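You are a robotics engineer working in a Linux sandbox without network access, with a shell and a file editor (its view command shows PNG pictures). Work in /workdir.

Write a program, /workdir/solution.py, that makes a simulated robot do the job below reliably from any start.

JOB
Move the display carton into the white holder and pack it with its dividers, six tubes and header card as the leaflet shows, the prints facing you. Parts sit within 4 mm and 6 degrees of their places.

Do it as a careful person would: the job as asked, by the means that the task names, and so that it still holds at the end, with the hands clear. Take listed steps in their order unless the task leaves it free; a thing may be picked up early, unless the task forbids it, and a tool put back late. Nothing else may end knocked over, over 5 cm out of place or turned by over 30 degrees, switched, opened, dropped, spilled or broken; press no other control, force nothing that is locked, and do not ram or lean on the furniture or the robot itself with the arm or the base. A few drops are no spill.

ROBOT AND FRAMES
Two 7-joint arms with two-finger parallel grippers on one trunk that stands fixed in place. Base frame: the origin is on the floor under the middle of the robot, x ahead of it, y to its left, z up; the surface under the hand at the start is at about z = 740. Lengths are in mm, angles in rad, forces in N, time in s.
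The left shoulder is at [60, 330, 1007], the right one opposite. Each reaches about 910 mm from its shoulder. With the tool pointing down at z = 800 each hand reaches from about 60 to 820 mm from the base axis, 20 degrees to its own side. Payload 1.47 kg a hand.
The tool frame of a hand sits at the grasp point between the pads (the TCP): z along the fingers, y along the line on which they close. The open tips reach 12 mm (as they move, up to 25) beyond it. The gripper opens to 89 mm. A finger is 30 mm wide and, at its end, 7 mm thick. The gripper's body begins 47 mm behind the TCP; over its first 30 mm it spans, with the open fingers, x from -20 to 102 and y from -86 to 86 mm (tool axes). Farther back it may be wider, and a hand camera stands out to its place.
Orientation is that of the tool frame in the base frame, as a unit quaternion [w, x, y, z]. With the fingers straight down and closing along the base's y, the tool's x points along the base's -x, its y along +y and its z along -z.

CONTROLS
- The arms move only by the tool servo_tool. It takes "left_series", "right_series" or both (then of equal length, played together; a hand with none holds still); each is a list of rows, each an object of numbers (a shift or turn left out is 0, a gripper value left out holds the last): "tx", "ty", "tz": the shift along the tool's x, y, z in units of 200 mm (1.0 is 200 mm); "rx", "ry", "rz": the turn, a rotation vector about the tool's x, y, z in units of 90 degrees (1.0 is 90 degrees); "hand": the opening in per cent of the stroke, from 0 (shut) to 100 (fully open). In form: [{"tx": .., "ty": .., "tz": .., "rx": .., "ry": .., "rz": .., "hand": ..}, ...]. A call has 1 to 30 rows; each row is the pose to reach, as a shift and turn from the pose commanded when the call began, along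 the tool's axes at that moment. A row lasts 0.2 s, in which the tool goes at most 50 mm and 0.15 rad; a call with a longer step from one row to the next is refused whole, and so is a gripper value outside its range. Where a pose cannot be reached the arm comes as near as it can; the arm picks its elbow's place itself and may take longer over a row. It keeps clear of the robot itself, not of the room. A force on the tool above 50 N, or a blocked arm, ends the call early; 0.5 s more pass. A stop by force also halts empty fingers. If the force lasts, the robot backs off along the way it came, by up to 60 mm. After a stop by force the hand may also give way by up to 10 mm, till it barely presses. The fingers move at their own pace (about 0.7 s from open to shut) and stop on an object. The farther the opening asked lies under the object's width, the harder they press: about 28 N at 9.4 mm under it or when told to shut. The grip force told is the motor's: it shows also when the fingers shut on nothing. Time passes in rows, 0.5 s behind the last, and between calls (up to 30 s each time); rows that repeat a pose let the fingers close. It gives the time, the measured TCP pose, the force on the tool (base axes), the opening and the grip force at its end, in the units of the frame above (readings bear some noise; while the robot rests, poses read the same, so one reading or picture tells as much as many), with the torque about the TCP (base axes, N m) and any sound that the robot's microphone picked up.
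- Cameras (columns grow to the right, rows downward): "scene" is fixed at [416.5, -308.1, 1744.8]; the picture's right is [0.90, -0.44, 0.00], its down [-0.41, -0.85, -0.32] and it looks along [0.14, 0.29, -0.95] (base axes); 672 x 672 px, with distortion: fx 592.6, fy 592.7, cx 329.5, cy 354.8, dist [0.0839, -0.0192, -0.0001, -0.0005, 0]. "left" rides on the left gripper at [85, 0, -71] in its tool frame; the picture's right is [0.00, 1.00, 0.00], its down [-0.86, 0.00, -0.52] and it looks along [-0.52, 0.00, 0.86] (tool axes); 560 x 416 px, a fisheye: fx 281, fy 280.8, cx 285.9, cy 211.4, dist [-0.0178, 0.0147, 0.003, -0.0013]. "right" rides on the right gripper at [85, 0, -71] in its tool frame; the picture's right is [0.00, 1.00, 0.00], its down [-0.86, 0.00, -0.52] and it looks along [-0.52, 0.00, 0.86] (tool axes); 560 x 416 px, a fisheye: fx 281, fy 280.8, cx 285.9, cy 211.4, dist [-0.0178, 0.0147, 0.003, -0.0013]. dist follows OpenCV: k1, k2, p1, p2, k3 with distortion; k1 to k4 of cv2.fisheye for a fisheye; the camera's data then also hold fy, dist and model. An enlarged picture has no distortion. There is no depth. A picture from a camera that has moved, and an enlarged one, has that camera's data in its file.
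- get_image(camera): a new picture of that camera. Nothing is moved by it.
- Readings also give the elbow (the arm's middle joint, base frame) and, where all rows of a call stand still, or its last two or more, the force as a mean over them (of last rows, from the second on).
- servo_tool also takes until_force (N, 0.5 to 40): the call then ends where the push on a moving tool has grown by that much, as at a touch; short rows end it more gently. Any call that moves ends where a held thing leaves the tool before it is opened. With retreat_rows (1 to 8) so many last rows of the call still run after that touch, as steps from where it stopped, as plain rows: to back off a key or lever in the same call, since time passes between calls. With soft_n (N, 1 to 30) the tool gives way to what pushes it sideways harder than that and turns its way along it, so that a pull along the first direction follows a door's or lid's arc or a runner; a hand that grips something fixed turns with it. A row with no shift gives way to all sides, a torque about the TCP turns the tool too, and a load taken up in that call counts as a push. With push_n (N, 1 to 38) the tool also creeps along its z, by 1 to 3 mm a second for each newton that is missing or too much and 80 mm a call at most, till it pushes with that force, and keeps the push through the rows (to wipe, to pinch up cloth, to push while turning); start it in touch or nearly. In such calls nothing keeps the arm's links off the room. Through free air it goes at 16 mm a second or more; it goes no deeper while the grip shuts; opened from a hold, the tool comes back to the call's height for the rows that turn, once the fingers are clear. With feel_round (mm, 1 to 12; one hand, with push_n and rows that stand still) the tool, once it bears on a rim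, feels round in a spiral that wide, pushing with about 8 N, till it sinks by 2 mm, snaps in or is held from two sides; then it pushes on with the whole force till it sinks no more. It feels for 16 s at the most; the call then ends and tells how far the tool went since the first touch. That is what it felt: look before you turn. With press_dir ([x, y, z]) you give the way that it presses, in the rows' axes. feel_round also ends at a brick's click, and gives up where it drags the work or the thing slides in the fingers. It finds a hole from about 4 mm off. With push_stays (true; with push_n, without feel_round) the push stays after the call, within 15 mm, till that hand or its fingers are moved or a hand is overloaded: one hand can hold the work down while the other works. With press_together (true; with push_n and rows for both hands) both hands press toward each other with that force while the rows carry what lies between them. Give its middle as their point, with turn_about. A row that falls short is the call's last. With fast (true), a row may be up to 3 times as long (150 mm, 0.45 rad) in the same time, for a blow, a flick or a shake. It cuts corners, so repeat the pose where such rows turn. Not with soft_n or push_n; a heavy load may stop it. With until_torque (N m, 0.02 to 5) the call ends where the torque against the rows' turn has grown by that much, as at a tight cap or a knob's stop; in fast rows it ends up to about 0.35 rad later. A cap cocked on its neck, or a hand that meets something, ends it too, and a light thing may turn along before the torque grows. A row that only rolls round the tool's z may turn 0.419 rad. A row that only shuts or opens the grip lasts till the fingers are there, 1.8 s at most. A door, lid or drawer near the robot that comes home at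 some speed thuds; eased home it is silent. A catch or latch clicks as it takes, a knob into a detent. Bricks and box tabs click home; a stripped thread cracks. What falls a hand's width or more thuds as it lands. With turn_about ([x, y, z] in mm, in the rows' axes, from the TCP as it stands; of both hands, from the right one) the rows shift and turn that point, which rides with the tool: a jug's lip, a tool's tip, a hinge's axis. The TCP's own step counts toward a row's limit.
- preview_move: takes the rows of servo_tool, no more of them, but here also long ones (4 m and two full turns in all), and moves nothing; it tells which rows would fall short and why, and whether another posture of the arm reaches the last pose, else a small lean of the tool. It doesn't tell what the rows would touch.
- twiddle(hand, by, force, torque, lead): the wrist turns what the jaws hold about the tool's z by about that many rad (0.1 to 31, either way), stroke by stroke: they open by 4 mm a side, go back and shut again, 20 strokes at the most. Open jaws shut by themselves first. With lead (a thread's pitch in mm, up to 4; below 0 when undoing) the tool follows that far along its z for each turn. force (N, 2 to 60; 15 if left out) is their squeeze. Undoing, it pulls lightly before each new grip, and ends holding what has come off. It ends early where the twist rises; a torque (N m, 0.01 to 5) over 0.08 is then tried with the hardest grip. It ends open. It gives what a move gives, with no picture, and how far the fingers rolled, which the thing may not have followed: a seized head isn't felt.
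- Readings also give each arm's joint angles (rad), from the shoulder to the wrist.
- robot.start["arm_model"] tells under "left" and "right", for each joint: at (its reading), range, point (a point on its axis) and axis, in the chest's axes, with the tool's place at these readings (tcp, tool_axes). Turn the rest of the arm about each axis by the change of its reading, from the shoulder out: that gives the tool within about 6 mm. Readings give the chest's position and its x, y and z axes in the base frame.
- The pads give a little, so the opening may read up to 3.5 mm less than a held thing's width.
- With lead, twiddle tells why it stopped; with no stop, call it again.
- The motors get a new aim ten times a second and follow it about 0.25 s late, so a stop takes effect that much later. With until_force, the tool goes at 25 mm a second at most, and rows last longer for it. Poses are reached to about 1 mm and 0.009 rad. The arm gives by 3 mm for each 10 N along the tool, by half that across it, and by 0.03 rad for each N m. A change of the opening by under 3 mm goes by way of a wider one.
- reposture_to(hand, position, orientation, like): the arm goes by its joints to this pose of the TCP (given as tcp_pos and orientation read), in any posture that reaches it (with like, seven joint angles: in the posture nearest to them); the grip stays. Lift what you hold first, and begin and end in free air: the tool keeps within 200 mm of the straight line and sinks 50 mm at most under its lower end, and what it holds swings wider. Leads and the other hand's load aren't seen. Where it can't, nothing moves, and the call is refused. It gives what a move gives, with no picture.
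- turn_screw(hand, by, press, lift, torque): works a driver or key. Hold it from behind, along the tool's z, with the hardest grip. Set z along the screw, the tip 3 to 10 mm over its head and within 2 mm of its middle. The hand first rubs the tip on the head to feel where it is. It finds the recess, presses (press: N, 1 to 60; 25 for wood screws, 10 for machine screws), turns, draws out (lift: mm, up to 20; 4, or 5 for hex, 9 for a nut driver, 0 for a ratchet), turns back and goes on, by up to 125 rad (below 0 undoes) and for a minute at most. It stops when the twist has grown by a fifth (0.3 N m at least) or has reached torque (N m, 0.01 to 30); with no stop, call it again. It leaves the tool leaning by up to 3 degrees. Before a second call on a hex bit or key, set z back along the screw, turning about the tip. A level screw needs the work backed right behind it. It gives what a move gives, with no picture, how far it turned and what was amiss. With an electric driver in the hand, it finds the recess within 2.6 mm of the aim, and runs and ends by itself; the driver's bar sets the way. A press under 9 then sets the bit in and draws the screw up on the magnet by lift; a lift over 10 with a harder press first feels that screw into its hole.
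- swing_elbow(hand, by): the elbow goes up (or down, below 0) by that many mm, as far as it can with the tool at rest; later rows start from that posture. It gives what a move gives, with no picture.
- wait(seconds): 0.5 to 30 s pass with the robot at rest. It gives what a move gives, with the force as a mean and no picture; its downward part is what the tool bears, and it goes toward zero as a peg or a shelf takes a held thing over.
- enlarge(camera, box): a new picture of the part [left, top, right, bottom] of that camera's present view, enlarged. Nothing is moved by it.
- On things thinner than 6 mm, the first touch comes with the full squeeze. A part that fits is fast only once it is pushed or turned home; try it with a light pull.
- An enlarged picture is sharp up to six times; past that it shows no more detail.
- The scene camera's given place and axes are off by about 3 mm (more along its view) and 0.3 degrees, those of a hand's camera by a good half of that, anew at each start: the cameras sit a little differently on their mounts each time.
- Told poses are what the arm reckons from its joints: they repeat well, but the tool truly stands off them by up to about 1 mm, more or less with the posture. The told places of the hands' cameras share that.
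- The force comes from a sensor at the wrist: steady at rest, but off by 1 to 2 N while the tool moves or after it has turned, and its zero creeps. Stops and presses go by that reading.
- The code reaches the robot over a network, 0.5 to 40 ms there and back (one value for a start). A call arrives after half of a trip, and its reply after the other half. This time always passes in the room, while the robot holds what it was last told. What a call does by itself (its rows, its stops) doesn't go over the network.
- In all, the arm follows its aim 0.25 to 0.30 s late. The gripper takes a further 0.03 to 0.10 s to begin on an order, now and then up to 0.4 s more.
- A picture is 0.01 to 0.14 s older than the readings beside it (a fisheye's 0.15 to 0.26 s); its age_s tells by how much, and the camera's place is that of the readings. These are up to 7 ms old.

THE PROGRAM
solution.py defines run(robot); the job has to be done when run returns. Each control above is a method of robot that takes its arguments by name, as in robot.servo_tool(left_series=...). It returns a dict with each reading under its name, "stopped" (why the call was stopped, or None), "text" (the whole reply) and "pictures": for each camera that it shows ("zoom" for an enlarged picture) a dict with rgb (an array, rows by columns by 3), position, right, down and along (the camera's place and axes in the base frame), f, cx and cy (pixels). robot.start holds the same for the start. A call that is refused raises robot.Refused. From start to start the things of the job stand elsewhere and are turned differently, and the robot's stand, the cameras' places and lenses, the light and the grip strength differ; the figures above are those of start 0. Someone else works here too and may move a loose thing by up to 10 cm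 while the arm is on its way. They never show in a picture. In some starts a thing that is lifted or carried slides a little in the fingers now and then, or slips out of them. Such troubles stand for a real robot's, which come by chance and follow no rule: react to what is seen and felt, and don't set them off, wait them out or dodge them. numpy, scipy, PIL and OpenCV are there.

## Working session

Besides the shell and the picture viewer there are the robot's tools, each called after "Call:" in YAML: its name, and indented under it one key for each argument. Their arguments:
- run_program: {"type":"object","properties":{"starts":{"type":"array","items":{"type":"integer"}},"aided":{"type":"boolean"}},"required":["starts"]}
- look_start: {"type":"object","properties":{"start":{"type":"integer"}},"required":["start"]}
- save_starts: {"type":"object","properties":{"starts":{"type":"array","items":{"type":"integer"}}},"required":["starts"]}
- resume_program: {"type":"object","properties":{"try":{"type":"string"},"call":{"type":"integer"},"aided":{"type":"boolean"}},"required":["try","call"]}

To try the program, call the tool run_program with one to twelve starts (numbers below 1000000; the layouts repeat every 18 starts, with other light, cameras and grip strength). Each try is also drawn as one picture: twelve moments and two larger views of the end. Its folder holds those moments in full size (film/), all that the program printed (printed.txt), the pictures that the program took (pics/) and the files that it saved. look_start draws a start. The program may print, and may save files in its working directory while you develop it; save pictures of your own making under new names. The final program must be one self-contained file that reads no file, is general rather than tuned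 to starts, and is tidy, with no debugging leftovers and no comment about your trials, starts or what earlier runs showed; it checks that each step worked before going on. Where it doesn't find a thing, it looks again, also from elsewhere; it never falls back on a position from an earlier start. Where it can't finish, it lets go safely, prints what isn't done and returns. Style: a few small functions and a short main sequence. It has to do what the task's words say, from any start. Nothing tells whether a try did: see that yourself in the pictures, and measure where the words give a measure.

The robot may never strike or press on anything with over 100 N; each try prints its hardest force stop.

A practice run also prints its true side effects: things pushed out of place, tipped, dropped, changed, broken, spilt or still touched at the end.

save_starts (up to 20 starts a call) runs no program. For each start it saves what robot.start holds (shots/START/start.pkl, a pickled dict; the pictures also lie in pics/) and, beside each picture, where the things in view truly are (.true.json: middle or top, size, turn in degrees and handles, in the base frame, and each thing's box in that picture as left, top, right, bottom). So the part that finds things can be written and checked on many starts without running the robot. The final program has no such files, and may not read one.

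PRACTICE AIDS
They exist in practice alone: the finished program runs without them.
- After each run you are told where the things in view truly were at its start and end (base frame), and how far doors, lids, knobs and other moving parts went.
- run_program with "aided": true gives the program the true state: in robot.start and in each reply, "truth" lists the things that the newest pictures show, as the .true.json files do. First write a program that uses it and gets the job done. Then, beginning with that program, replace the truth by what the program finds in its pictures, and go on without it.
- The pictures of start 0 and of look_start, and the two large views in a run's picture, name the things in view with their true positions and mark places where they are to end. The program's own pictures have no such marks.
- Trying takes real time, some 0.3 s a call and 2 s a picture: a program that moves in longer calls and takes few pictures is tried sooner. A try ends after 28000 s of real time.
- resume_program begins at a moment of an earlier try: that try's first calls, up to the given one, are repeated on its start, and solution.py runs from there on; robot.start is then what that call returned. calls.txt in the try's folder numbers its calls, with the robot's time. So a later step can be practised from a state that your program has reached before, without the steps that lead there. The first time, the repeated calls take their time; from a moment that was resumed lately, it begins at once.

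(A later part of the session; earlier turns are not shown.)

```bash
cd /workdir; cat src/p3_arm.py src/p4_plan.py
```

```text
# ---------------------------------------------------------------- the arms

class Mishap(Exception):
    """A step did not go as planned."""


class Refusal(Mishap):
    """The robot did not take a call, and nothing has moved."""


def limb(*joints):
    """A solid round some (point, radius) pairs."""
    ball = unit(np.vstack([box(*[(-1, 1)] * 3), np.eye(3), -np.eye(3)]))
    return Shape((ANY, [np.vstack([point + radius * ball for point, radius in joints])]))


class Arm:
    """One arm with its gripper and camera."""

    def __init__(self, robot, side, readings):
        self.robot, self.side, self.readings = robot, side, readings
        self.sign = 1 if side == "left" else -1
        model = robot.start["arm_model"][side]
        chest = frame(robot.start["chest position"], robot.start["chest axes"])
        self.rest, self.limits = np.array(model["at"]), np.transpose(model["range"])
        self.points = carried(chest, np.array(model["point"]))
        self.axes = unit(model["axis"] @ chest[:3, :3].T)
        self.tool_at_rest = chest @ frame(model["tcp"], model["tool_axes"])
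        low, high = carried(self.tool_at_rest, np.array([(0, 0, -205), (0, 0, -265)]))
        self.forearm = limb((self.points[3], 68), (self.points[5], 58))
        self.wrist = limb((self.points[5], 58), (low, 52), (high, 52))
        self.mount, self.error, self.grey = Body(None, np.eye(4)), np.eye(4), None
        self.commanded = self.tool
        self.lens = View(robot.start["pictures"][side], self.tool, self.mount, None, [])

    @property
    def tool(self):
        w, x, y, z = self.readings[f"{self.side}_orientation"]
        return self.error @ frame(self.readings[f"{self.side}_tcp_pos"],
                                  Rotation.from_quat([x, y, z, w]).as_matrix().T)

    def set_right(self, tool):
        """Takes this for the tool's true pose, till the arm next swings."""
        change = tool @ inv(self.tool)
        self.error, self.commanded = change @ self.error, change @ self.commanded

    @property
    def joints(self):
        return np.array(self.readings[f"{self.side}_joint angles"])

    @property
    def gap(self):
        return max(0, self.readings[f"{self.side}_finger_gap"])

    @property
    def squeezes(self):
        return self.readings[f"{self.side}_grip_force"] > 8

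    @property
    def holds(self):
        return self.squeezes and self.gap > 0.8

    def links(self, joints):
        """How far each link stands from its place in the arm's model."""
        steps = np.tile(np.eye(4), (7, 1, 1))
        steps[:, :3, :3] = Rotation.from_rotvec(self.axes * (joints - self.rest)[:, None]).as_matrix()
        steps[:, :3, 3] = self.points - np.einsum("kij,kj->ki", steps[:, :3, :3], self.points)
        return np.array(list(accumulate(steps, np.matmul)))

    def tool_at(self, joints):
        return self.links(joints)[-1] @ self.tool_at_rest

    def solve(self, target, guess=None):
        """Joints that put the tool there, elbow up and with room to spare; None where there are none."""
        wrist = target[:3, 3] - 247 * target[:3, 2] - self.points[0]
        if norm(wrist) > 725 or wrist[0] < 150:
            return None
        if guess is None:
            guess = np.array([-self.sign * np.arctan2(wrist[1], wrist[0]), 0.2, 0, 1.4, 0, 1.2, 0])
            x, y, _ = target[:3, 0] @ self.tool_at(guess)[:3, :3]
            guess[6] = -self.sign * np.arctan2(y, x)
            joints = self.converge(target, guess)
            joints[6] = (joints[6] + np.pi) % (2 * np.pi) - np.pi
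        else:
            joints = self.converge(target, guess.copy())
        within = (joints > self.limits[0] + 0.12) & (joints < self.limits[1] - 0.12)
        return joints if within.all() and joints[3] > 0.58 and joints[5] > 0.2 else None

    def converge(self, target, joints):
        free = [0, 1, 3, 4, 5, 6]
        for _ in range(30):
            links = self.links(joints)
            tool = links[-1] @ self.tool_at_rest
            error = np.r_[target[:3, 3] - tool[:3, 3], 300 * turn_between(tool, target)]
            if abs(error).max() < 0.3:
                return joints
            axes = np.einsum("kij,kj->ki", links[:, :3, :3], self.axes)
            levers = tool[:3, 3] - carried(links, self.points[:, None])[:, 0]
            slopes = np.hstack([np.cross(axes, levers), 300 * axes])[free]
            step = np.linalg.solve(slopes @ slopes.T + 100 * np.eye(6), slopes @ error)
            joints[free] += step * min(1, 0.4 / abs(step).max())
        return joints * np.nan

    def bodies(self, joints=None, gap=None, tool=None):
        """Gripper, forearm and wrist: as they stand, or as they would at these joints."""
        if joints is None:
            joints, gap, tool = self.joints, self.gap, self.tool
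        links = self.links(joints)
        tool = links[-1] @ self.tool_at_rest if tool is None else tool
        return [Body(gripper_shape(round(gap)), tool), Body(self.forearm, links[3]),
                Body(self.wrist, links[5])]

    def climb(self, joints, height):
        """Waypoints up to that height: straight up as far as the arm reaches, then by the shoulder."""
        rungs = [joints]
        for _ in range(8):
            tool = self.tool_at(rungs[-1])
            step = min(55, height - tool[2, 3])
            if step > 10:
                straight = self.solve(lifted(tool, step), rungs[-1])
                rungs.append(rungs[-1] - np.eye(7)[1] * step / 600 if straight is None else straight)
        return rungs[:2] + rungs[2:][-1:]

    def route(self, end, obstacles, load):
        """The lowest way to these joints that keeps the arm and its load well off the obstacles."""
        def gaps_at(joints):
            moving = self.bodies(joints, self.gap)
            moving += [Body(load.shape, moving[0].pose @ inv(self.tool) @ load.pose)] if load else []
            return solids.gaps(Solids(moving))

        solids, routes = Solids(obstacles), []
        lowest = Solids([load or self.bodies()[0]]).packed[0][:, 2].min()
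        over_tubes = BENCH_TOP + 140 + self.tool[2, 3] - lowest
        needed = np.where(gaps_at(self.joints) > 3, 2, -np.inf)
        near = distance(self.tool, self.tool_at(end))[0] < 60
        for height in [0] * int(near) + list(np.arange(over_tubes, 1200, 50)):
            corners = self.climb(self.joints, height) + self.climb(end, height)[::-1]
            gaps = []
            for a, b in zip(corners, corners[1:]):
                count = int(norm((b - a) * (700, 700, 500, 500, 300, 300, 130)) / 18) + 1
                gaps += [gaps_at(joints) for joints in np.linspace(a, b, count + 1)[1:]]
            crowding = np.sum(np.maximum(0, 30 - np.min(gaps, 1)) ** 2) + 1e6 * (gaps < needed).any()
            routes.append((crowding + 30 * len(routes), corners))
            if min(cost for cost, _ in routes) < 30 * len(routes):
                break
        cost, corners = min(routes, key=lambda route: route[0])
        if cost > 1e6:
            raise Mishap("no clear way")
        return corners

    def call(self, control, **arguments):
        try:
            reply = getattr(self.robot, control)(**arguments)
        except self.robot.Refused as refusal:
            raise Refusal(str(refusal)) from refusal
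        self.readings.update(reply)
        return reply

    def drive(self, target, control, **arguments):
        """A call that moves the tool. Only a touch that was asked for may stop it."""
        stopped = self.call(control, **arguments)["stopped"]
        self.commanded = self.tool if stopped or distance(self.tool, target)[0] > 8 else target
        if stopped and "until_force" not in arguments:
            raise Mishap(stopped)

    def travel(self, target, obstacles, load=None):
        """Goes through free air to a tool pose."""
        end = self.solve(target)
        if end is None:
            raise Mishap("out of reach")
        if abs(end - self.joints).max() < 0.06 and norm((target - self.tool)[:3, 3]) < 3:
            return
        corners = self.route(end, obstacles, load)
        stops = [joints for a, b in zip(corners, corners[1:])
                 for joints in np.linspace(a, b, int(abs(b - a)[:6].max() / 0.9) + 2)[1:]]
        for joints in stops:
            self.swing(joints, target if joints is stops[-1] else self.tool_at(joints))

    def swing(self, joints, tool):
        """Goes by its joints to a posture; where that is refused, by short straight legs."""
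        self.set_right(inv(self.error) @ self.tool)
        x, y, z, w = Rotation.from_matrix(tool[:3, :3]).as_quat().tolist()
        try:
            self.drive(tool, "reposture_to", hand=self.side, position=tool[:3, 3].tolist(),
                       orientation=[w, x, y, z], like=joints.tolist())
        except Refusal:
            for between in np.linspace(self.joints, joints, 5)[1:-1]:
                self.slide(self.tool_at(between))
            self.slide(tool)

    def slide(self, target, step=20, **forces):
        """Goes straight to a tool pose, by `step` mm a row."""
        change = inv(self.commanded) @ target
        shift, turn = change[:3, 3], turn_between(np.eye(4), change)
        count = min(30, int(max(norm(shift) / step, norm(turn) / 0.06)) + 1)
        rows = np.outer(np.arange(1, count + 1) / count, np.r_[shift / 200, turn * 2 / np.pi])
        rows = [dict(zip(("tx", "ty", "tz", "rx", "ry", "rz"), row)) for row in rows.tolist()]
        self.drive(target, "servo_tool", **{f"{self.side}_series": rows}, **forces)

    def open_to(self, gap):
        if abs(gap - self.gap) > 3 or gap == 0:
            rows = [{"hand": min(100, gap / 0.888)}] * 2
            self.drive(self.commanded, "servo_tool", **{f"{self.side}_series": rows})

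    def look(self, robot_bodies, focus=None, radius=0):
        """A wide view, or an enlarged one round a point; None if the camera does not face it."""
        if focus is None:
            picture = self.call("get_image", camera=self.side)["pictures"][self.side]
        else:
            self.lens.pose = self.tool
            middle = self.lens.project(focus)[0]
            if not self.lens.inside(middle):
                return None
            half = np.clip(self.lens.focal[0] * radius / norm(focus - self.lens.eye), 40, 170)
            middle = np.clip(middle, half, self.lens.last - half)
            corners = np.r_[middle - half, middle + half].astype(int).tolist()
            picture = self.call("enlarge", camera=self.side, box=corners)["pictures"]["zoom"]
        view = View(picture, self.tool, self.mount, self.grey, robot_bodies)
        self.grey = view.grey
        return view

    def station(self, eye, focus, upside_down):
        """The tool pose that puts the camera at `eye`, looking at `focus` (y counts to its own side)."""
        eye, focus = (np.array([x, self.sign * y - 50, z]) for x, y, z in (eye, focus))
        sight = unit(focus - eye)
        bearing, slant = np.degrees([np.arctan2(sight[1], sight[0]), np.arccos(-sight[2])])
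        turn = (pose(rx=180, rz=bearing + 180) @ pose(ry=31.2 - slant) if upside_down
                else pose(rx=180, rz=bearing) @ pose(ry=31.2 + slant))
        return pose(eye) @ turn @ pose(-LENS)


# ---------------------------------------------------------------- grips and plans

# A grip: the tool's poses in the part's frame, the fingers' gaps, how far the hand stays off
# before and after, and how much deeper it may go if nothing stops it.
Grip = namedtuple("Grip", "cost taken held width opening rise extra")
# One arm's taking or leaving of a part at a place, with the tubes that are in the way of it.
Step = namedtuple("Step", "cost arm grip place rise blockers")
HOVER, PASSING_COST = 76, 250
ACROSS_WIDTH = [pose(ry=side) for side in (90, -90)]
ACROSS_HEIGHT = [pose(rx=90, rz=side) for side in (90, -90)]
ALL_ROUND = [pose(ry=90, rz=turn) for turn in range(0, 360, 10)]
MEETINGS = [pose((400, y, BENCH_TOP + height), rz=turn)
            for height in (130, 220) for turn in (0, 25, -25) for y in (0, 130, -130)]


class Plan(namedtuple("Plan", "cost part take leave")):
    """Where the two steps are those of different arms, the part is passed from hand to hand."""

    @property
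    def blockers(self):
        return self.take.blockers + self.leave.blockers


def by_cost(entry):
    return entry[0]


def signed(*values):
    return sorted({sign * value for value in values for sign in (1, -1)})


def seating_grips(points, width, depth, openings, leans, rolls=(0,), rise=HOVER):
    """Grips from above on a part's faces, with the fingertips `depth` beyond one of the points.
    A roll only serves the taking: once it is free, the part settles flat between the pads."""
    grips = []
    for point, opening, lean, roll, flip in product(points, openings, leans, rolls, (0, 180)):
        above = pose(point, rx=180, rz=90 + flip)
        back = backed(pose(ry=lean), fingertip(width) - depth)
        cost = 0.02 * lean ** 2 + 0.3 * roll ** 2 + 0.2 * (abs(point[1]) - abs(points[0][1]))
        grips.append(Grip(cost, above @ pose(rx=roll) @ back, above @ back, width, opening, rise, 0))
    return grips


def lifting_grips(points, ways, width, depth, opening, cost=0):
    """Grips that only serve to lift a part that lies; the fingers feel for what it lies on."""
    grips = []
    for point, way, lean, flip in product(points, ways, signed(0, 15, 30, 45), (0, 180)):
        corner = backed(pose(point) @ way, 15 * abs(np.sin(np.radians(lean))) - depth)
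        tool = backed(corner @ pose(ry=lean) @ pose(rz=flip), fingertip(width))
        grips.append(Grip(cost + 0.03 * lean ** 2, tool, backed(tool, -10), width, opening, HOVER, 10))
    return grips


def pinching_grips(ys, zs, width):
    """Grips on a fallen card's faces, all round its rim; ys and zs mark a frame just inside that."""
    grips = []
    for y, z, heading, roll, flip in product(ys, zs, range(0, 360, 30), signed(0, 20, 40, 55), (0, 180)):
        ahead = pose((0, y, z), rx=heading)
        _, *outside = carried(ahead, np.array([0, 0, -15]))[0]
        if not (ys[0] - 6 < outside[0] < ys[-1] + 6 and zs[0] - 6 < outside[1] < zs[-1] + 6):
            taken, held = (backed(ahead @ pose(rx=angle, rz=90 + flip), fingertip(width) - 5)
                           for angle in (roll, 0))
            grips.append(Grip(20 + 0.05 * roll ** 2, taken, held, width, 12 + abs(roll) // 4, HOVER, 0))
    return grips


def dragging_grips(point):
    """The shut fingertips just off a point on either face of a card."""
    grips = []
    for way, turn, lean, roll in product(ACROSS_WIDTH, range(0, 360, 90), *[signed(0, 20, 40)] * 2):
        tips = backed(pose(point) @ way, 3.5 + np.sin(np.radians(np.abs([lean, roll]))) @ (15, 8))
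        tool = backed(tips @ pose(rz=turn) @ pose(rx=roll, ry=lean), fingertip(0))
        grips.append(Grip(0.03 * (lean ** 2 + roll ** 2), tool, tool, 0, 0, HOVER, 0))
    return grips


SEATING = {
    "carton": seating_grips([(42.4, y, 46) for y in (0, 30, -30)], 10, 8, [36], signed(0, 12, 24, 36)),
    "long": seating_grips([(0, 0, 41)], 3, 7, [11], signed(0, 10, 20, 30), signed(0, 3, 6, 9)),
    "short": seating_grips([(0, y, 42.5) for y in (21, -21)], 3, 5.5, [14], signed(0, 8, 16, 24)),
    "header": seating_grips([(0, y, 161) for y in (0, 40, -40)], 2, 8, [20], signed(0, 15, 30, 45),
                            signed(0, 4, 8, 12, 16), rise=36),
    "tube": seating_grips([(0, 0, 104)], 10, 14, [36, 28], signed(0, 10, 20, 30, 40)),
}
LIFTING = {
    "carton": lifting_grips([(47.3, y, 33) for y in signed(30, 55)], ACROSS_HEIGHT[1:], 66, 12, 86)
    + lifting_grips([(-47.3, y, 20) for y in signed(0, 45)], ACROSS_HEIGHT[:1], 40, 12, 60)
    + lifting_grips([(-15, 81, 28)], [pose(rx=90)], 56, 12, 76)
    + lifting_grips([(-15, -81, 28)], [pose(rx=-90)], 56, 12, 76),
    "long": lifting_grips([(0, y, 24) for y in signed(35, 55, 75)], ACROSS_HEIGHT, 48, -3, 58)
    + pinching_grips(signed(0, 38, 55, 71), (6, 24, 42), 3),
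    "short": lifting_grips([(0, 0, z) for z in (8, 24, 40)], ACROSS_WIDTH, 77, -3, 87, cost=20)
    + lifting_grips([(0, y, 24) for y in signed(15, 32)], ACROSS_HEIGHT, 48, -3, 58)
    + pinching_grips(signed(16, 32), (6, 24, 42), 3),
    "header": pinching_grips(signed(0, 32, 64), (6, 45, 85, 125, 164), 2),
    "tube": lifting_grips([(0, 0, 10)], ALL_ROUND, 31, 1, 46)
    + lifting_grips([(0, 0, 40), (0, 0, 64)], ACROSS_WIDTH, 38, 0, 60, cost=30),
}
DRAGGING = {name: dragging_grips(SHAPES[name].middle)
            for name in ("long divider", "short divider", "header card")}


def kind(part):
    return "tube" if part.name.endswith("tube") else part.name.split()[0]


def has_room(grip, tool, solids):
    """A quick first test: the hand points down, and its fingers meet nothing."""
    return tool[2, 2] < -0.35 and solids.gaps(
        Solids([Body(gripper_shape(grip.opening), tool)])).min() > 1.2


def jams(grip, tool, solids):
    """Whether fingers that feel their way down may sink past the part and shut on something fixed."""
    def room(gap):
        deepest = backed(tool, fingertip(gap) - fingertip(grip.opening) - grip.extra)
        return solids.gaps(Solids([Body(gripper_shape(gap), deepest)])).min()
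    return grip.extra and room(grip.width) < 1 and room(grip.opening) > -2


def rate(arm, grip, part, tool, ends, solids, movable=()):
    """What it costs to go straight between the tool pose at a part and each of `ends`,
    and the movable things in the way of that."""
    joints = arm.solve(tool)
    postures = [None if joints is None else arm.solve(end, joints) for end in ends]
    if any(posture is None for posture in postures):
        return np.inf, []
    bodies = arm.bodies(joints, grip.opening, tool)
    sweeps = [[Body(body.shape, pose(share * (end - tool)[:3, 3]) @ body.pose)
               for body in bodies for share in (0, 0.5, 1)] for end in ends]
    gaps = solids.gaps(Solids(sum(sweeps, [Body(gripper_shape(grip.width), tool)])))
    own = Solids([part]).gaps(Solids(sweeps[0]))[0]
    if min(own, *(gap for body, gap in zip(solids.bodies, gaps) if body not in movable)) < 1.2:
        return np.inf, []
    blockers = [body for body, gap in zip(solids.bodies, gaps) if gap < 5 and body in movable]
    crowding = np.sum(np.maximum(0, 14 - np.maximum(0, np.r_[gaps, own])) ** 2)
    strain = (120 * max(0, 1.1 - postures[-1][3]) ** 2 + 2 * abs(joints[6])
              + 0.06 * max(0, -arm.sign * tool[1, 3]))
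    return 0.3 * crowding + strain + 200 * len(blockers), blockers


def drag_ends(part, obstacles):
    """The poses to which a lying part can be slid without running into anything."""
    solids, corners = Solids(obstacles), Solids([part]).packed[0]
    allowed = np.minimum(solids.gaps(Solids([part])), 0) - 2
    for x, y in np.vstack([circle(45, 8), circle(70, 8)]):
        swept = Shape((ANY, [np.vstack([corners, corners + (x, y, 0)])]))
        if (solids.gaps(Solids([Body(swept, np.eye(4))])) > allowed).all():
            yield pose((x, y, 0)) @ part.pose


def meeting(giving, taking, part, obstacles):
    """A pose in the air at which one step's hand can pass the part to the other's, or None."""
    first, second = giving.grip.held, taking.grip.taken
    grippers = [Solids([Body(gripper_shape(step.grip.opening), tool)])
                for step, tool in ((giving, first), (taking, second))]
    if grippers[0].gaps(grippers[1])[0] < 6 or first[:3, 2] @ second[:3, 2] < -0.75:
        return None
    down, across = unit(first[:3, 2] + second[:3, 2]), unit(first[:3, 2] - second[:3, 2])
    across *= giving.arm.sign
    between = frame((first + second)[:3, 3] / 2, [np.cross(across, down), -across, -down])
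    solids = Solids(obstacles)
    for spot in MEETINGS:
        placed = Body(part.shape, spot @ inv(between))
        hands = [(giving, placed.pose @ first), (taking, placed.pose @ second)]
        postures = [step.arm.solve(tool) for step, tool in hands]
        if any(posture is None for posture in postures):
            continue
        bodies = [step.arm.bodies(posture, step.grip.opening, tool)
                  for (step, tool), posture in zip(hands, postures)]
        if Solids(bodies[0]).gaps(Solids(bodies[1])).min() < 6:
            return None
        if solids.gaps(Solids(sum(bodies, [placed]))).min() > 40 and all(
                rate(step.arm, step.grip, placed, tool, [backed(tool, HOVER)], Solids(other))[0] < np.inf
                for (step, tool), other in zip(hands, bodies[::-1])):
            return placed.pose
    return None
```

```bash
cd /workdir; sed -n 1,330p src/p5_job.py
```

```text
# ---------------------------------------------------------------- the job

Seat = namedtuple("Seat", "name pose")
TUBES = ("cream tube", "green tube", "pink tube")
SEATS = [Seat("carton", pose((0, 0, 6))), Seat("long divider", pose((-2, 0, 3))),
         *[Seat("short divider", pose((-2, y, 3), rz=90)) for y in (24.5, -24.5)],
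         *[Seat(name, pose((x, y, 3))) for x in (18.5, -22.5) for name, y in zip(TUBES, (49, 0, -49))],
         Seat("header card", pose((42.2, 0, 3)))]
ATTEMPTS = 14
BACKDROP = ("parcel", "parcel", "leaflet")
FIXTURES = (*BACKDROP, "tray", "holder", "rack")
FLOORS = {"holder": 0, "carton": 0, "tray": 14}  # what things rest on, and how deep its sockets are
INVENTORY = (*FIXTURES, "carton", "header card", "long divider", "short divider", "short divider",
             *TUBES[::-1] * 2)
RACK_SLOTS = {"header card": [pose((52, 0, 6), ry=1)], "long divider": [pose((0, 0, 6))],
              "short divider": [pose((-52, y, 6)) for y in (46, -46)]}
UPRIGHT = [pose()]
LYING = [pose((0, 0, 16), ry=97.5) @ pose(rz=side) for side in (0, 180)]
FLAT = [pose((0, 0, 1.5), ry=side) for side in (90, -90)]
RESTS = {"carton": UPRIGHT, "long": FLAT, "short": FLAT, "header": FLAT, "tube": UPRIGHT + LYING}

# Camera stations: eye, focus, and whether the camera is behind the hand.
OVERHEAD = (530, 250, 1280), (560, 250, 740), False
PERCH = (320, 400, 1150), (560, 130, 740), True
ELSEWHERE = [((620, 480, 1120), (600, 200, 740), True), ((700, 170, 1130), (600, 110, 740), True)]

# A guess: starting poses, the ways in which they may be off, and how widely to search round them.
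Guess = namedtuple("Guess", "starts play spread")
FREE, LEVEL = np.ones(6), np.array([1, 1, 0.01, 0.01, 0.01, 0.6])
RESTING = np.array([1, 1, 0.5, 0.5, 0.5, 1.2])
VIEW_PLAY = np.array([1.2, 1.2, 1.2, 0.15, 0.15, 0.15])


def upright(thing):
    return thing.pose[2, 2] > 0.96


def strewn(rests, xs, ys, turn, count):
    steps = RANDOM.uniform([xs[0], ys[0], BENCH_TOP, 0, 0, -turn],
                           [xs[1], ys[1], BENCH_TOP, 0, 0, turn], (count, 6))
    return nudged(np.array(rests)[np.arange(count) % len(rests)], steps, np.zeros(3))


def tumbled(thing, count):
    """Poses of any turn near a thing's present one."""
    steps = np.c_[RANDOM.normal(size=(count, 3)) * 30 + (0, 0, 20),
                  np.degrees(Rotation.from_quat(RANDOM.normal(size=(count, 4))).as_rotvec())]
    return nudged(thing.pose, steps, thing.pivot)


def slipped(part, tool, count):
    """Poses that a part may take by sliding and pivoting between the pads of a tool."""
    shifts = RANDOM.normal(size=(count, 3)) * (8, 0, 8) @ tool[:3, :3].T
    shifts[:, 2] -= RANDOM.exponential(12, count)
    steps = np.c_[shifts, np.outer(RANDOM.normal(size=count) * 20, tool[:3, 1])]
    return nudged(part.pose, steps, (inv(part.pose) @ tool)[:3, 3])


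def turned_over(place, part, axis):
    return place @ nudged(np.eye(4), 180 * np.eye(6)[3 + axis], part.pivot)


def twins(thing, views):
    """The poses in which a thing looks much as in its present one, if the views can tell them apart."""
    edge_on = all(abs(view.sight(thing) @ thing.pose[:3, 0]) < 0.3 for view in views)
    if thing.name in FIXTURES + TUBES or (thing.name in RACK_SLOTS and edge_on):
        axes = []
    elif thing.name.endswith("divider"):
        axes = [] if upright(thing) else [1]
    else:
        axes = [2] if upright(thing) and thing.name == "carton" else [0, 1, 2]
    return [turned_over(thing.pose, thing, axis) for axis in axes]


class Job:
    """What is known of the things on the bench, and the steps that move them."""

    def __init__(self, robot):
        readings = dict(robot.start)
        self.arms = [Arm(robot, side, readings) for side in ("left", "right")]
        self.things, self.packed, self.tried, self.in_hand = [], {}, Counter(), None
        self.perched = {arm: arm.bodies(arm.solve(arm.station(*PERCH)), 88) for arm in self.arms}

    @property
    def holder(self):
        return self.named("holder")[0]

    @property
    def rack(self):
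        return self.named("rack")[0]

    def named(self, name):
        return [thing for thing in self.things if thing.name == name]

    def others(self, *these):
        return [thing for thing in self.things if thing not in these]

    def loose(self, *names):
        return [thing for thing in self.things if thing.name in names
                and thing not in self.packed.values()]

    def at_holder(self, part):
        return norm((part.middle - self.holder.middle)[:2]) < 120

    def free_slots(self, card):
        slots = [self.rack.pose @ slot for slot in RACK_SLOTS[card.name]]
        return [slot for slot in slots if all(distance(slot, other.pose)[0] > 40
                                              for other in self.named(card.name) if other is not card)]

    def partner(self, arm):
        return self.arms[arm is self.arms[0]]

    def travel(self, arm, target, load=None):
        arm.travel(target, [BENCH] + self.others(load) + self.partner(arm).bodies(), load)

    # ------------------------------------------------------------ looking

    def look(self, focus=None, radius=0):
        self.arms[0].call("wait", seconds=0.5)
        robot_bodies = [body for arm in self.arms for body in arm.bodies()]
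        views = [view for arm in self.arms if (view := arm.look(robot_bodies, focus, radius))]
        if not views:
            raise Mishap("no camera faces the work")
        return views

    def look_from(self, station):
        for arm in sorted(self.arms, key=lambda arm: arm.tool[2, 3]):
            self.travel(arm, arm.station(*station))
            arm.open_to(88)
        return self.look()

    def calibrate_on_fingers(self, arm):
        arm.open_to(53)
        arm.call("wait", seconds=0.5)
        gripper = Body(gripper_shape(arm.gap), arm.tool)
        view = arm.look([gripper], carried(arm.tool, np.array([0, 0, 5]))[0], 55)
        fit_edges([gripper], [view], [], {arm.mount: np.array([2, 2, 2, 0.01, 0.01, 0.01])}, 4)

    def calibrate_on_fixtures(self, views):
        fixtures = self.named("holder") + self.named("rack")
        views = views + self.look(fixtures[0].middle, 200)
        free = {fixture: 3 * LEVEL for fixture in fixtures}
        free.update({arm.mount: np.repeat([0.05, 0.2], 3) for arm in self.arms})
        fit_edges(fixtures, views, self.others(*fixtures), free, 5)

    def fitted(self, thing, start, views, play):
        """Fits a thing by its edges from a starting pose, narrowly and then widely.
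        Gives how well its edges and colours suit the views at best, and in which pose."""
        fits, others = [], self.others(thing)
        for reach, doubt in ((4, 0), (np.clip(thing.shape.radius / 5, 12, 20), 0.06)):
            thing.pose = start
            share = fit_edges([thing], views, others, {thing: 0.75 * reach * play}, reach)
            fits.append((share + agreement([thing] + others, views)[thing][0] - doubt, thing.pose))
            if share > 0.85:
                break
        quality, thing.pose = max(fits, key=by_cost)
        return quality, thing.pose

    def settled(self, thing):
        """The nearest pose in which a thing rests squarely on what is under it."""
        floors = [BENCH] + [Body(body.shape, lifted(body.pose, -FLOORS[body.name]))
                            for body in self.others(thing) if body.name in FLOORS]
        depth = Solids(floors).cast(thing.middle + (0, 0, 10), np.array([[0, 0, -1.0]]))[0][0] - 10
        rest = max(RESTS[kind(thing)], key=lambda rest: rest[2, :3] @ thing.pose[2, :3])
        turn = thing.pose @ inv(rest)
        place = pose(rz=np.degrees(np.arctan2(turn[1, 0], turn[0, 0]))) @ rest
        return pose(thing.middle - np.r_[carried(place, thing.pivot)[0, :2], min(depth, 100)]) @ place

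    def astray(self, thing):
        """Whether a pose lies in the bench, or among the things at its back, which can mimic a part."""
        back = max((parcel.middle[0] for parcel in self.named("parcel")), default=1000) - 92
        return thing.name not in BACKDROP and (
            thing.middle[0] > back or Solids([thing]).packed[0][:, 2].min() < BENCH_TOP - 10)

    def locate(self, thing, views, guesses, decoys=(), least=1.0, enough=1.25):
        """Tries guesses till one suits the views well, and keeps the best. Tells whether it will do."""
        trials = []
        for rank, (starts, play, spread) in enumerate(guesses):
            doubt = 0.1 * rank
            if spread:
                news = search(thing, starts, spread * play, views, [*self.others(thing), *decoys],
                              by_edges=play is FREE and thing.name in RACK_SLOTS)
                starts, doubt = [thing.pose], doubt + max(0, 0.4 - news)
            attempts = [(start, play) for start in starts]
            if play is RESTING:
                attempts = [(self.settled(thing), LEVEL), (thing.pose, FREE)]
            for start, play in attempts:
                fits = [self.fitted(thing, start, views, play)]
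                fits += [self.fitted(thing, twin, views, play) for twin in twins(thing, views)]
                unlikely = doubt + 0.07 * (play is FREE) + self.astray(thing)
                trials += [(quality - unlikely, place) for quality, place in fits]
            quality, thing.pose = max(trials, key=by_cost)
            if quality > enough:
                break
        return quality > (0.6 if thing.name in FIXTURES else least)

    def confirm(self, thing, views, play=FREE):
        """Measures a thing that should be near its known pose."""
        return self.locate(thing, views, [Guess([thing.pose], play, 0), Guess([thing.pose], play, 10),
                                          Guess([thing.pose], FREE, 10)])

    def guesses(self, thing):
        """Where and how a thing may stand or lie, the likeliest first."""
        if thing.name in FIXTURES:
            xs = (820, 1050) if thing.name in BACKDROP else (400, 850)
            yield Guess(strewn(UPRIGHT, xs, (-750, 650), 20, 8000), LEVEL, 25)
            return
        if thing.name in RACK_SLOTS:
            yield Guess(self.free_slots(thing), LEVEL, 0)
        x, y = self.holder.pose[:2, 3]
        rests = RESTS[kind(thing)] + UPRIGHT
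        yield Guess(strewn(rests, (x - 380, x + 260), (y - 620, y + 620), 180, 20000), RESTING, 20)
        seats = [self.seat_poses(number)[0] for number, seat in enumerate(SEATS)
                 if self.packed and seat.name == thing.name]
        yield Guess([thing.pose, *seats, *tumbled(thing, 20000)], FREE, 18)
        if self.packed:
            thing.pose = pose(self.packed[0].middle - thing.pivot)
            yield Guess(tumbled(thing, 30000), FREE, 12)

    def take_stock(self, views, names=INVENTORY):
        """Looks in the views for all that is not known. Tells whether nothing is missing now."""
        for number, name in enumerate(names):
            decoys, enough = [], 1.25 if name in FIXTURES + TUBES else 1.45
            while len(self.named(name)) <= names[:number].count(name) and len(decoys) < 3:
                thing = Body(SHAPES[name], np.eye(4), name)
                found = self.locate(thing, views, self.guesses(thing), decoys, enough=enough)
                (self.things if found else decoys).append(thing)
        return all(len(self.named(name)) == names.count(name) for name in names)

    def forget_moved(self, views, least):
        """Forgets the loose things that the views do not show where they were."""
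        seen = agreement(self.things, views)
        gone = [thing for thing in self.loose(*(seat.name for seat in SEATS))
                if seen[thing][1] > 1000 and seen[thing][0] < least]
        self.things = self.others(*gone)
        return gone

    def find_all(self, views, names=INVENTORY):
        """Takes stock, with more views from elsewhere as long as something is missing."""
        for station in ELSEWHERE:
            if self.take_stock(views, names):
                return True
            views += self.look_from(station)
        return self.take_stock(views, names)

    def first_survey(self):
        views = self.look_from(OVERHEAD)
        for arm in self.arms:
            self.calibrate_on_fingers(arm)
        views += self.look_from(PERCH)
        self.find_all(views, FIXTURES)
        if not (self.named("holder") and self.named("rack")):
            raise Mishap("the holder or the rack is not to be seen")
        self.find_all(views)
        self.calibrate_on_fixtures(views)
        for thing in self.others(*self.named("holder"), *self.named("rack")):
            play = RESTING if thing.name in (*TUBES, "carton") else LEVEL
            self.locate(thing, views, [Guess([thing.pose], play, 20 * (thing.name in FIXTURES))])

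    def survey(self, doubted=None):
        """Finds all anew that has moved, and the loose things of the doubted name."""
        views, fixtures = [], [self.holder] + [self.rack] * (doubted in RACK_SLOTS)
        for station in (OVERHEAD, PERCH):
            views += self.look_from(station)
            for fixture in fixtures:
                views += self.views_at(fixture, fixture.middle)
        self.forget_moved(views, 0.4)
        self.things = self.others(*self.loose(doubted))
        self.find_all(views)

    def views_at(self, fixture, focus, radius=140):
        """Enlarged views, each set right by a fixture and by the carton, if that is in it."""
        views, carton = self.look(focus, radius), self.packed.get(0)
        for view in views:
            fit_edges([fixture], [view], self.others(fixture), {view: VIEW_PLAY}, 6)
        if carton and fixture is self.holder:
            before = carton.pose
            fit_edges([carton, fixture], views, self.others(carton, fixture),
                      {carton: LEVEL, **{view: VIEW_PLAY / 2 for view in views}})
            for inside in set(self.packed.values()) - {carton}:
                inside.pose = carton.pose @ inv(before) @ inside.pose
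        for arm, view in product(self.arms, views):
            if view.mount is arm.mount:
                arm.set_right(view.pose)
        return views

    def views_of(self, part):
        if self.at_holder(part):
            return self.views_at(self.holder, (part.middle + self.holder.middle) / 2)
        if norm((part.middle - self.rack.middle)[:2]) < 100:
            return self.views_at(self.rack, (part.middle + self.rack.middle) / 2, 130)
        return self.look(part.middle, part.shape.radius + 30)

    def measure(self, part):
        """Measures a part at rest in new, enlarged views. Tells whether it is near its known pose."""
        square = distance(part.pose, self.settled(part), part.pivot)[1] < 3
        return self.confirm(part, self.views_of(part), LEVEL if square else FREE)

    def measure_held(self, arm, part):
        """Measures how a part really lies in a hand. Tells whether it is seen.
        A second view along much the same line would only falsify the depth."""
        part.pose = arm.tool @ self.in_hand
        views = sorted(self.views_of(part), key=lambda view: view.mount is not arm.mount)
        if not arm.holds:
            raise Mishap(f"the {part.name} slipped out")
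        part.pose = arm.tool @ self.in_hand
        views[1:] = [view for view in views[1:] if view.sight(part) @ views[0].sight(part) < 0.88]
        seen = self.locate(part, views, [Guess([part.pose], FREE, 0),
                                         Guess(slipped(part, arm.tool, 5000), FREE, 4)])
        self.in_hand = inv(arm.tool) @ part.pose if seen else self.in_hand
        part.pose = arm.tool @ self.in_hand
        return seen

    # ------------------------------------------------------------ planning

    def seat_poses(self, number):
        """The poses in which a part sits right in that seat."""
        seat, anchor = SEATS[number], self.packed[0] if number else self.holder
        turns = (0,) if seat.name in ("carton", "header card") else (0, 180)
        return [anchor.pose @ seat.pose @ pose(rz=turn) for turn in turns]

    def misfit(self, part, number):
        """How far a part is off that seat, as a share of the 4 mm and 6 degrees allowed."""
        return min(max(np.divide(distance(part.pose, place, part.pivot), (4, 6)))
                   for place in self.seat_poses(number))

    def free_spots(self, part):
        """(cost, pose) for a part that is to wait: in the rack, or on the bench before the holder."""
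```

```bash
cd /workdir; sed -n 331,700p src/p5_job.py
```

```text
        if part.name in RACK_SLOTS:
            slots = [slot @ pose(rz=turn) for slot in self.free_slots(part) for turn in (0, 180)]
            return [(0, slot) for slot in slots] + [(150, turned_over(slot, part, 0)) for slot in slots]
        solids, spots = Solids(self.others(part)), []
        for x, y in product(range(-280, -130, 35), range(-400, 401, 40)):
            place = pose(carried(self.holder.pose, np.array([x, y, 0]))[0])
            room = solids.gaps(Solids([Body(part.shape, place)])).min()
            away = distance(place, self.holder.pose)[0]
            if room > 50:
                spots.append((0.01 * max(0, 130 - room) ** 2 + 0.05 * away, place))
        return [(cost, place @ pose(rz=turn)) for cost, place in sorted(spots, key=by_cost)[:3]
                for turn in range(0, 180, 45)]

    def steps(self, arm, part, grips, places=None, keep=()):
        """The ways, cheapest first, for an arm to take a part, or to leave it at one of (cost, pose)."""
        solids, steps = Solids([BENCH] + self.others(part) + self.perched[self.partner(arm)]), []
        movable = [tube for tube in self.loose(*TUBES) if tube not in keep]
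        fixed = Solids([BENCH] + self.others(part, *movable))
        for (extra, place), grip in product([(0, part.pose)] if places is None else places, grips):
            placed = Body(part.shape, place)
            rise = HOVER if self.at_holder(placed) else grip.rise
            tool = place @ (grip.taken if places is None else grip.held)
            if not has_room(grip, tool, fixed) or (places is None and jams(grip, tool, fixed)):
                continue
            ends = [backed(tool, rise)] * (places is None) + [lifted(tool, rise)]
            cost, blockers = rate(arm, grip, placed, tool, ends, solids, movable)
            if cost < np.inf:
                cost += extra + grip.cost / 2 + 12 * self.tried[arm, id(grip)]
                steps.append(Step(cost, arm, grip, place, rise, blockers))
        return sorted(steps, key=by_cost)

    def plans_by_one_hand(self, arm, part, places, keep, grips=None):
        return [Plan(take.cost + leave.cost, part, take, leave)
                for take in self.steps(arm, part, grips or SEATING[kind(part)], None, keep)
                for leave in self.steps(arm, part, [take.grip], places, keep)]

    def plans_by_two_hands(self, arm, part, places, keep):
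        takes = self.steps(arm, part, LIFTING[kind(part)] + SEATING[kind(part)], None, keep)
        leaves = takes and self.steps(self.partner(arm), part, SEATING[kind(part)], places, keep)
        return [Plan(take.cost + leave.cost + PASSING_COST, part, take, leave)
                for take, leave in product(takes[:60], leaves[:24])]

    def plan(self, parts, places, keep=()):
        """The cheapest way to bring one of the parts to one of (cost, pose)."""
        plans = []
        for source in (self.plans_by_one_hand, self.plans_by_two_hands):
            if all(plan.cost > PASSING_COST for plan in plans):
                plans += [plan for part, arm in product(parts, self.arms)
                          for plan in source(arm, part, places, keep)]
        for plan in sorted(plans, key=by_cost):
            if plan.take.arm is plan.leave.arm or meeting(
                    plan.take, plan.leave, plan.part, [BENCH] + self.others(plan.part)) is not None:
                return plan
        return None

    def plan_aside(self, part, keep=()):
        """A plan that puts a part on a free spot, or else the tube that is in the way of that."""
        plan = self.plan([part], self.free_spots(part), keep)
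        if plan and plan.blockers:
            return self.plan_aside(plan.blockers[0], (*keep, part))
        return plan

    def plan_drag(self, card, places):
        """A plan that drags a fallen card to where it can be taken, and brought to one of the places."""
        start, ends = card.pose, []
        for end in list(drag_ends(card, [BENCH] + self.others(card))):
            card.pose = end
            if onward := self.plan([card], places):
                ends.append((onward.cost, end))
        card.pose = start
        return min((plan for arm in self.arms for plan in self.plans_by_one_hand(
            arm, card, ends, (), DRAGGING[card.name])), key=by_cost, default=None)

    def next_move(self, number):
        """The plan that fills a seat, with the seat's number; or else one that makes way for it."""
        name, places = SEATS[number].name, [(0, place) for place in self.seat_poses(number)]
        room = Solids([Body(SHAPES[name], places[0][1])])
        near = [thing for thing in self.loose(name, *TUBES) if room.gaps(Solids([thing]))[0] < 20]
        near += [card for card in self.loose("header card") if self.at_holder(card)]
        parts = [thing for thing in near if thing.name == name][:1] or self.loose(name)
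        plan = self.plan(parts, places)
        if parts and name in DRAGGING and not plan:
            plan, number = self.plan_drag(parts[0], places), None
        in_way = [thing for thing in near if thing not in parts] + (plan.blockers if plan else [])
        if plan and not in_way:
            return plan, number
        for thing in in_way:
            if aside := self.plan_aside(thing):
                return aside, None
        raise Mishap(f"no way to get at the {name}")

    # ------------------------------------------------------------ handling

    def perch(self, arm):
        self.travel(arm, arm.station(*PERCH))
        arm.open_to(88)

    def reach_for(self, step, part):
        step.arm.open_to(step.grip.opening)
        self.travel(step.arm, backed(part.pose @ step.grip.taken, step.rise))

    def approach(self, step, part):
        """Gets ready to take a part. Tells whether all still stands as it was planned for."""
        self.perch(self.partner(step.arm))
        self.reach_for(step, part)
        if not self.measure(part):
            self.things.remove(part)
        if self.forget_moved(self.look(), 0.15) or part not in self.things:
            self.survey()
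            return False
        return max(distance(step.place, part.pose, part.pivot)) < 7

    def grasp(self, step, part):
        arm, grip, tool = step.arm, step.grip, part.pose @ step.grip.taken
        arm.slide(backed(tool, step.rise - 10))
        arm.slide(backed(tool, -grip.extra), step=4, until_force=5)
        short = -(inv(tool) @ arm.tool)[2, 3]
        if short < 4:
            arm.open_to(max(0, grip.width - 12))
        if not (arm.holds and grip.width - 7 < arm.gap < max(grip.width + 7, grip.opening - 3)):
            arm.open_to(grip.opening)
            arm.slide(backed(tool, step.rise))
            raise Mishap(f"the fingers missed the {part.name}")
        self.in_hand = inv(backed(grip.held, short + grip.extra))

    def carry(self, arm, part, place):
        self.travel(arm, place @ inv(self.in_hand), part)
        part.pose = arm.tool @ self.in_hand

    def meet(self, take, leave, part, places):
        """Holds the part out to the other hand. Gives the step by which that is to leave it."""
        giving = take._replace(grip=take.grip._replace(held=inv(self.in_hand)))
        for leave in [leave] + self.steps(leave.arm, part, SEATING[kind(part)], places)[:20]:
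            place = meeting(giving, leave, part, [BENCH] + self.others(part))
            if place is not None and not leave.blockers:
                self.carry(take.arm, part, place)
                return leave
        raise Mishap(f"no way to pass the {part.name} on")

    def hand_over(self, plan, places):
        """Passes the held part to the other hand. Gives the step by which that is to leave it."""
        giver, part = plan.take.arm, plan.part
        self.measure_held(giver, part)
        for _ in range(3):
            leave, planned = self.meet(plan.take, plan.leave, part, places), part.pose
            self.reach_for(leave, part)
            if self.measure_held(giver, part) and max(distance(planned, part.pose, part.pivot)) < 12:
                self.grasp(leave, part)
                giver.open_to(plan.take.grip.opening)
                giver.slide(backed(giver.commanded, HOVER))
                part.pose = leave.arm.tool @ self.in_hand
                self.perch(giver)
                return leave
            self.perch(leave.arm)
        raise Mishap(f"the {part.name} is not steady in the hand")

    def line_up(self, arm, part, aim):
        """Moves the held part to its aim in the air, measuring how it really lies in the hand."""
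        for _ in range(4):
            if self.measure_held(arm, part):
                off = max(distance(part.pose, aim()))
                if off > 12:
                    self.carry(arm, part, aim())
                    continue
                arm.slide(aim() @ inv(self.in_hand), step=8)
                if off < 5:
                    return
        raise Mishap(f"the {part.name} is not steady in the hand")

    def set_in(self, step, part, aim):
        """Carries the held part to its aim, and lets go of it once it is down or well in its slot."""
        arm, hover = step.arm, step.rise
        self.carry(arm, part, lifted(aim(), hover))
        slack = 20 if part.name in TUBES or (self.packed and self.at_holder(part)) else 5
        for aside in (0, 1, -1):
            self.line_up(arm, part, lambda: lifted(aim() @ pose((aside, aside, 0)), hover))
            above = arm.commanded
            arm.slide(lifted(above, -hover - 1), step=2.5, until_force=5 if part.name in TUBES else 8)
            down = arm.holds and (arm.tool @ self.in_hand - aim())[2, 3] < slack
            if down:
                arm.open_to(step.grip.opening)
            arm.slide(above, step=8)
            part.pose = aim() if down else arm.tool @ self.in_hand
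            if down:
                self.in_hand = None
                return
        raise Mishap(f"the {part.name} does not go in")

    def put_away(self, step, part, origin):
        """Leaves a part that is still held on a free spot, or else where it was."""
        part.pose = step.arm.tool @ self.in_hand
        grip = step.grip._replace(held=inv(self.in_hand))
        self.perch(self.partner(step.arm))
        for leave in self.steps(step.arm, part, [grip], self.free_spots(part) + [(100, origin)])[:1]:
            self.set_in(leave, part, lambda: leave.place)

    def transfer(self, plan, number):
        """Takes a part and leaves it as planned, in the seat of that number if there is one."""
        step, part, origin = plan.take, plan.part, plan.part.pose

        def places():
            return [(0, place) for place in ([plan.leave.place] if number is None
                                             else self.seat_poses(number))]

        def aim():
            return min((place for _, place in places()), key=lambda place: norm(place - step.place))

        self.grasp(step, part)
        try:
            step.arm.slide(lifted(step.arm.commanded, step.rise), step=8)
            part.pose = step.arm.tool @ self.in_hand
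            step = plan.leave if plan.leave.arm is step.arm else self.hand_over(plan, places())
            self.set_in(step, part, aim)
        except Mishap:
            if step.arm.holds:
                self.put_away(step, part, origin)
            raise

    def drag(self, plan):
        """Presses the shut fingertips on a fallen card and slides it as planned."""
        arm, card = plan.take.arm, plan.part
        tool, shift = card.pose @ plan.take.grip.taken, plan.leave.place @ inv(plan.take.place)
        arm.slide(backed(tool, HOVER - 10))
        arm.slide(backed(tool, -10), step=4, until_force=3)
        arm.slide(shift @ arm.commanded, step=3, push_n=5)
        arm.slide(lifted(arm.tool, HOVER), step=8)
        card.pose = shift @ card.pose

    def accept(self, part, number):
        """Counts a measured part as packed if it sits well in the seat of that number."""
        if number is not None and part in self.things and self.misfit(part, number) < 0.8:
            self.packed[number] = part
        return number in self.packed

    def move(self, plan, number):
        part = plan.part
        self.tried.update((step.arm, id(step.grip)) for step in (plan.take, plan.leave))
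        ready = self.approach(plan.take, part)
        if ready and not self.accept(part, number):
            if plan.take.grip.opening:
                self.transfer(plan, number)
            else:
                self.drag(plan)
            if not self.measure(part):
                raise Mishap(f"the {part.name} is not where it was put")
            self.accept(part, number)

    def let_go(self):
        """Sets down whatever is held and lifts the hands off the work."""
        self.in_hand = None
        for arm in self.arms:
            with suppress(Mishap):
                if arm.holds and not self.partner(arm).holds:
                    arm.slide(lifted(arm.tool, BENCH_TOP - arm.tool[2, 3]), step=5, until_force=4)
            with suppress(Mishap):
                if arm.squeezes:
                    arm.open_to(arm.gap + 16)
            with suppress(Mishap):
                if arm.tool[2, 3] < 950:
                    arm.slide(backed(arm.tool, HOVER), step=8)

    def fill(self, number):
        """Fills one seat, starting afresh after each mishap. Tells whether it is filled."""
        self.tried.clear()
        shaken = False
        for _ in range(ATTEMPTS):
            if number in self.packed:
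                break
            try:
                if shaken or not self.loose(SEATS[number].name):
                    self.survey(SEATS[number].name)
                self.move(*self.next_move(number))
                shaken = False
            except Mishap as mishap:
                print(f"{SEATS[number].name}: {mishap}")
                self.let_go()
                shaken = True
        return number in self.packed

    def inspect(self):
        """Looks the display over. Tells whether all sits well; what does not counts as loose again,
        and so does the header card, which has to come out for it."""
        self.look_from(PERCH)
        views = self.views_at(self.holder, self.packed[0].middle + (0, 0, 30))
        for number, part in sorted(self.packed.items()):
            if kind(part) == "header" and len(self.packed) < len(SEATS):
                del self.packed[number]
            elif kind(part) in ("tube", "header") and not (
                    self.confirm(part, views, LEVEL) and self.misfit(part, number) < 0.85):
                del self.packed[number]
        return len(self.packed) == len(SEATS)

    def withdraw(self):
        self.let_go()
        with suppress(Mishap):
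            for arm in sorted(self.arms, key=lambda arm: arm.tool[2, 3]):
                self.perch(arm)


def run(robot):
    job = Job(robot)
    try:
        job.first_survey()
        for _ in range(3):
            if not all(job.fill(number) for number in range(len(SEATS))) or job.inspect():
                break
    except Mishap as mishap:
        print(mishap)
    job.withdraw()
    undone = [seat.name for number, seat in enumerate(SEATS)
              if number not in job.packed or job.misfit(job.packed[number], number) > 1]
    print("Not done: " + ", ".join(undone) if undone else "The display is packed.")
```

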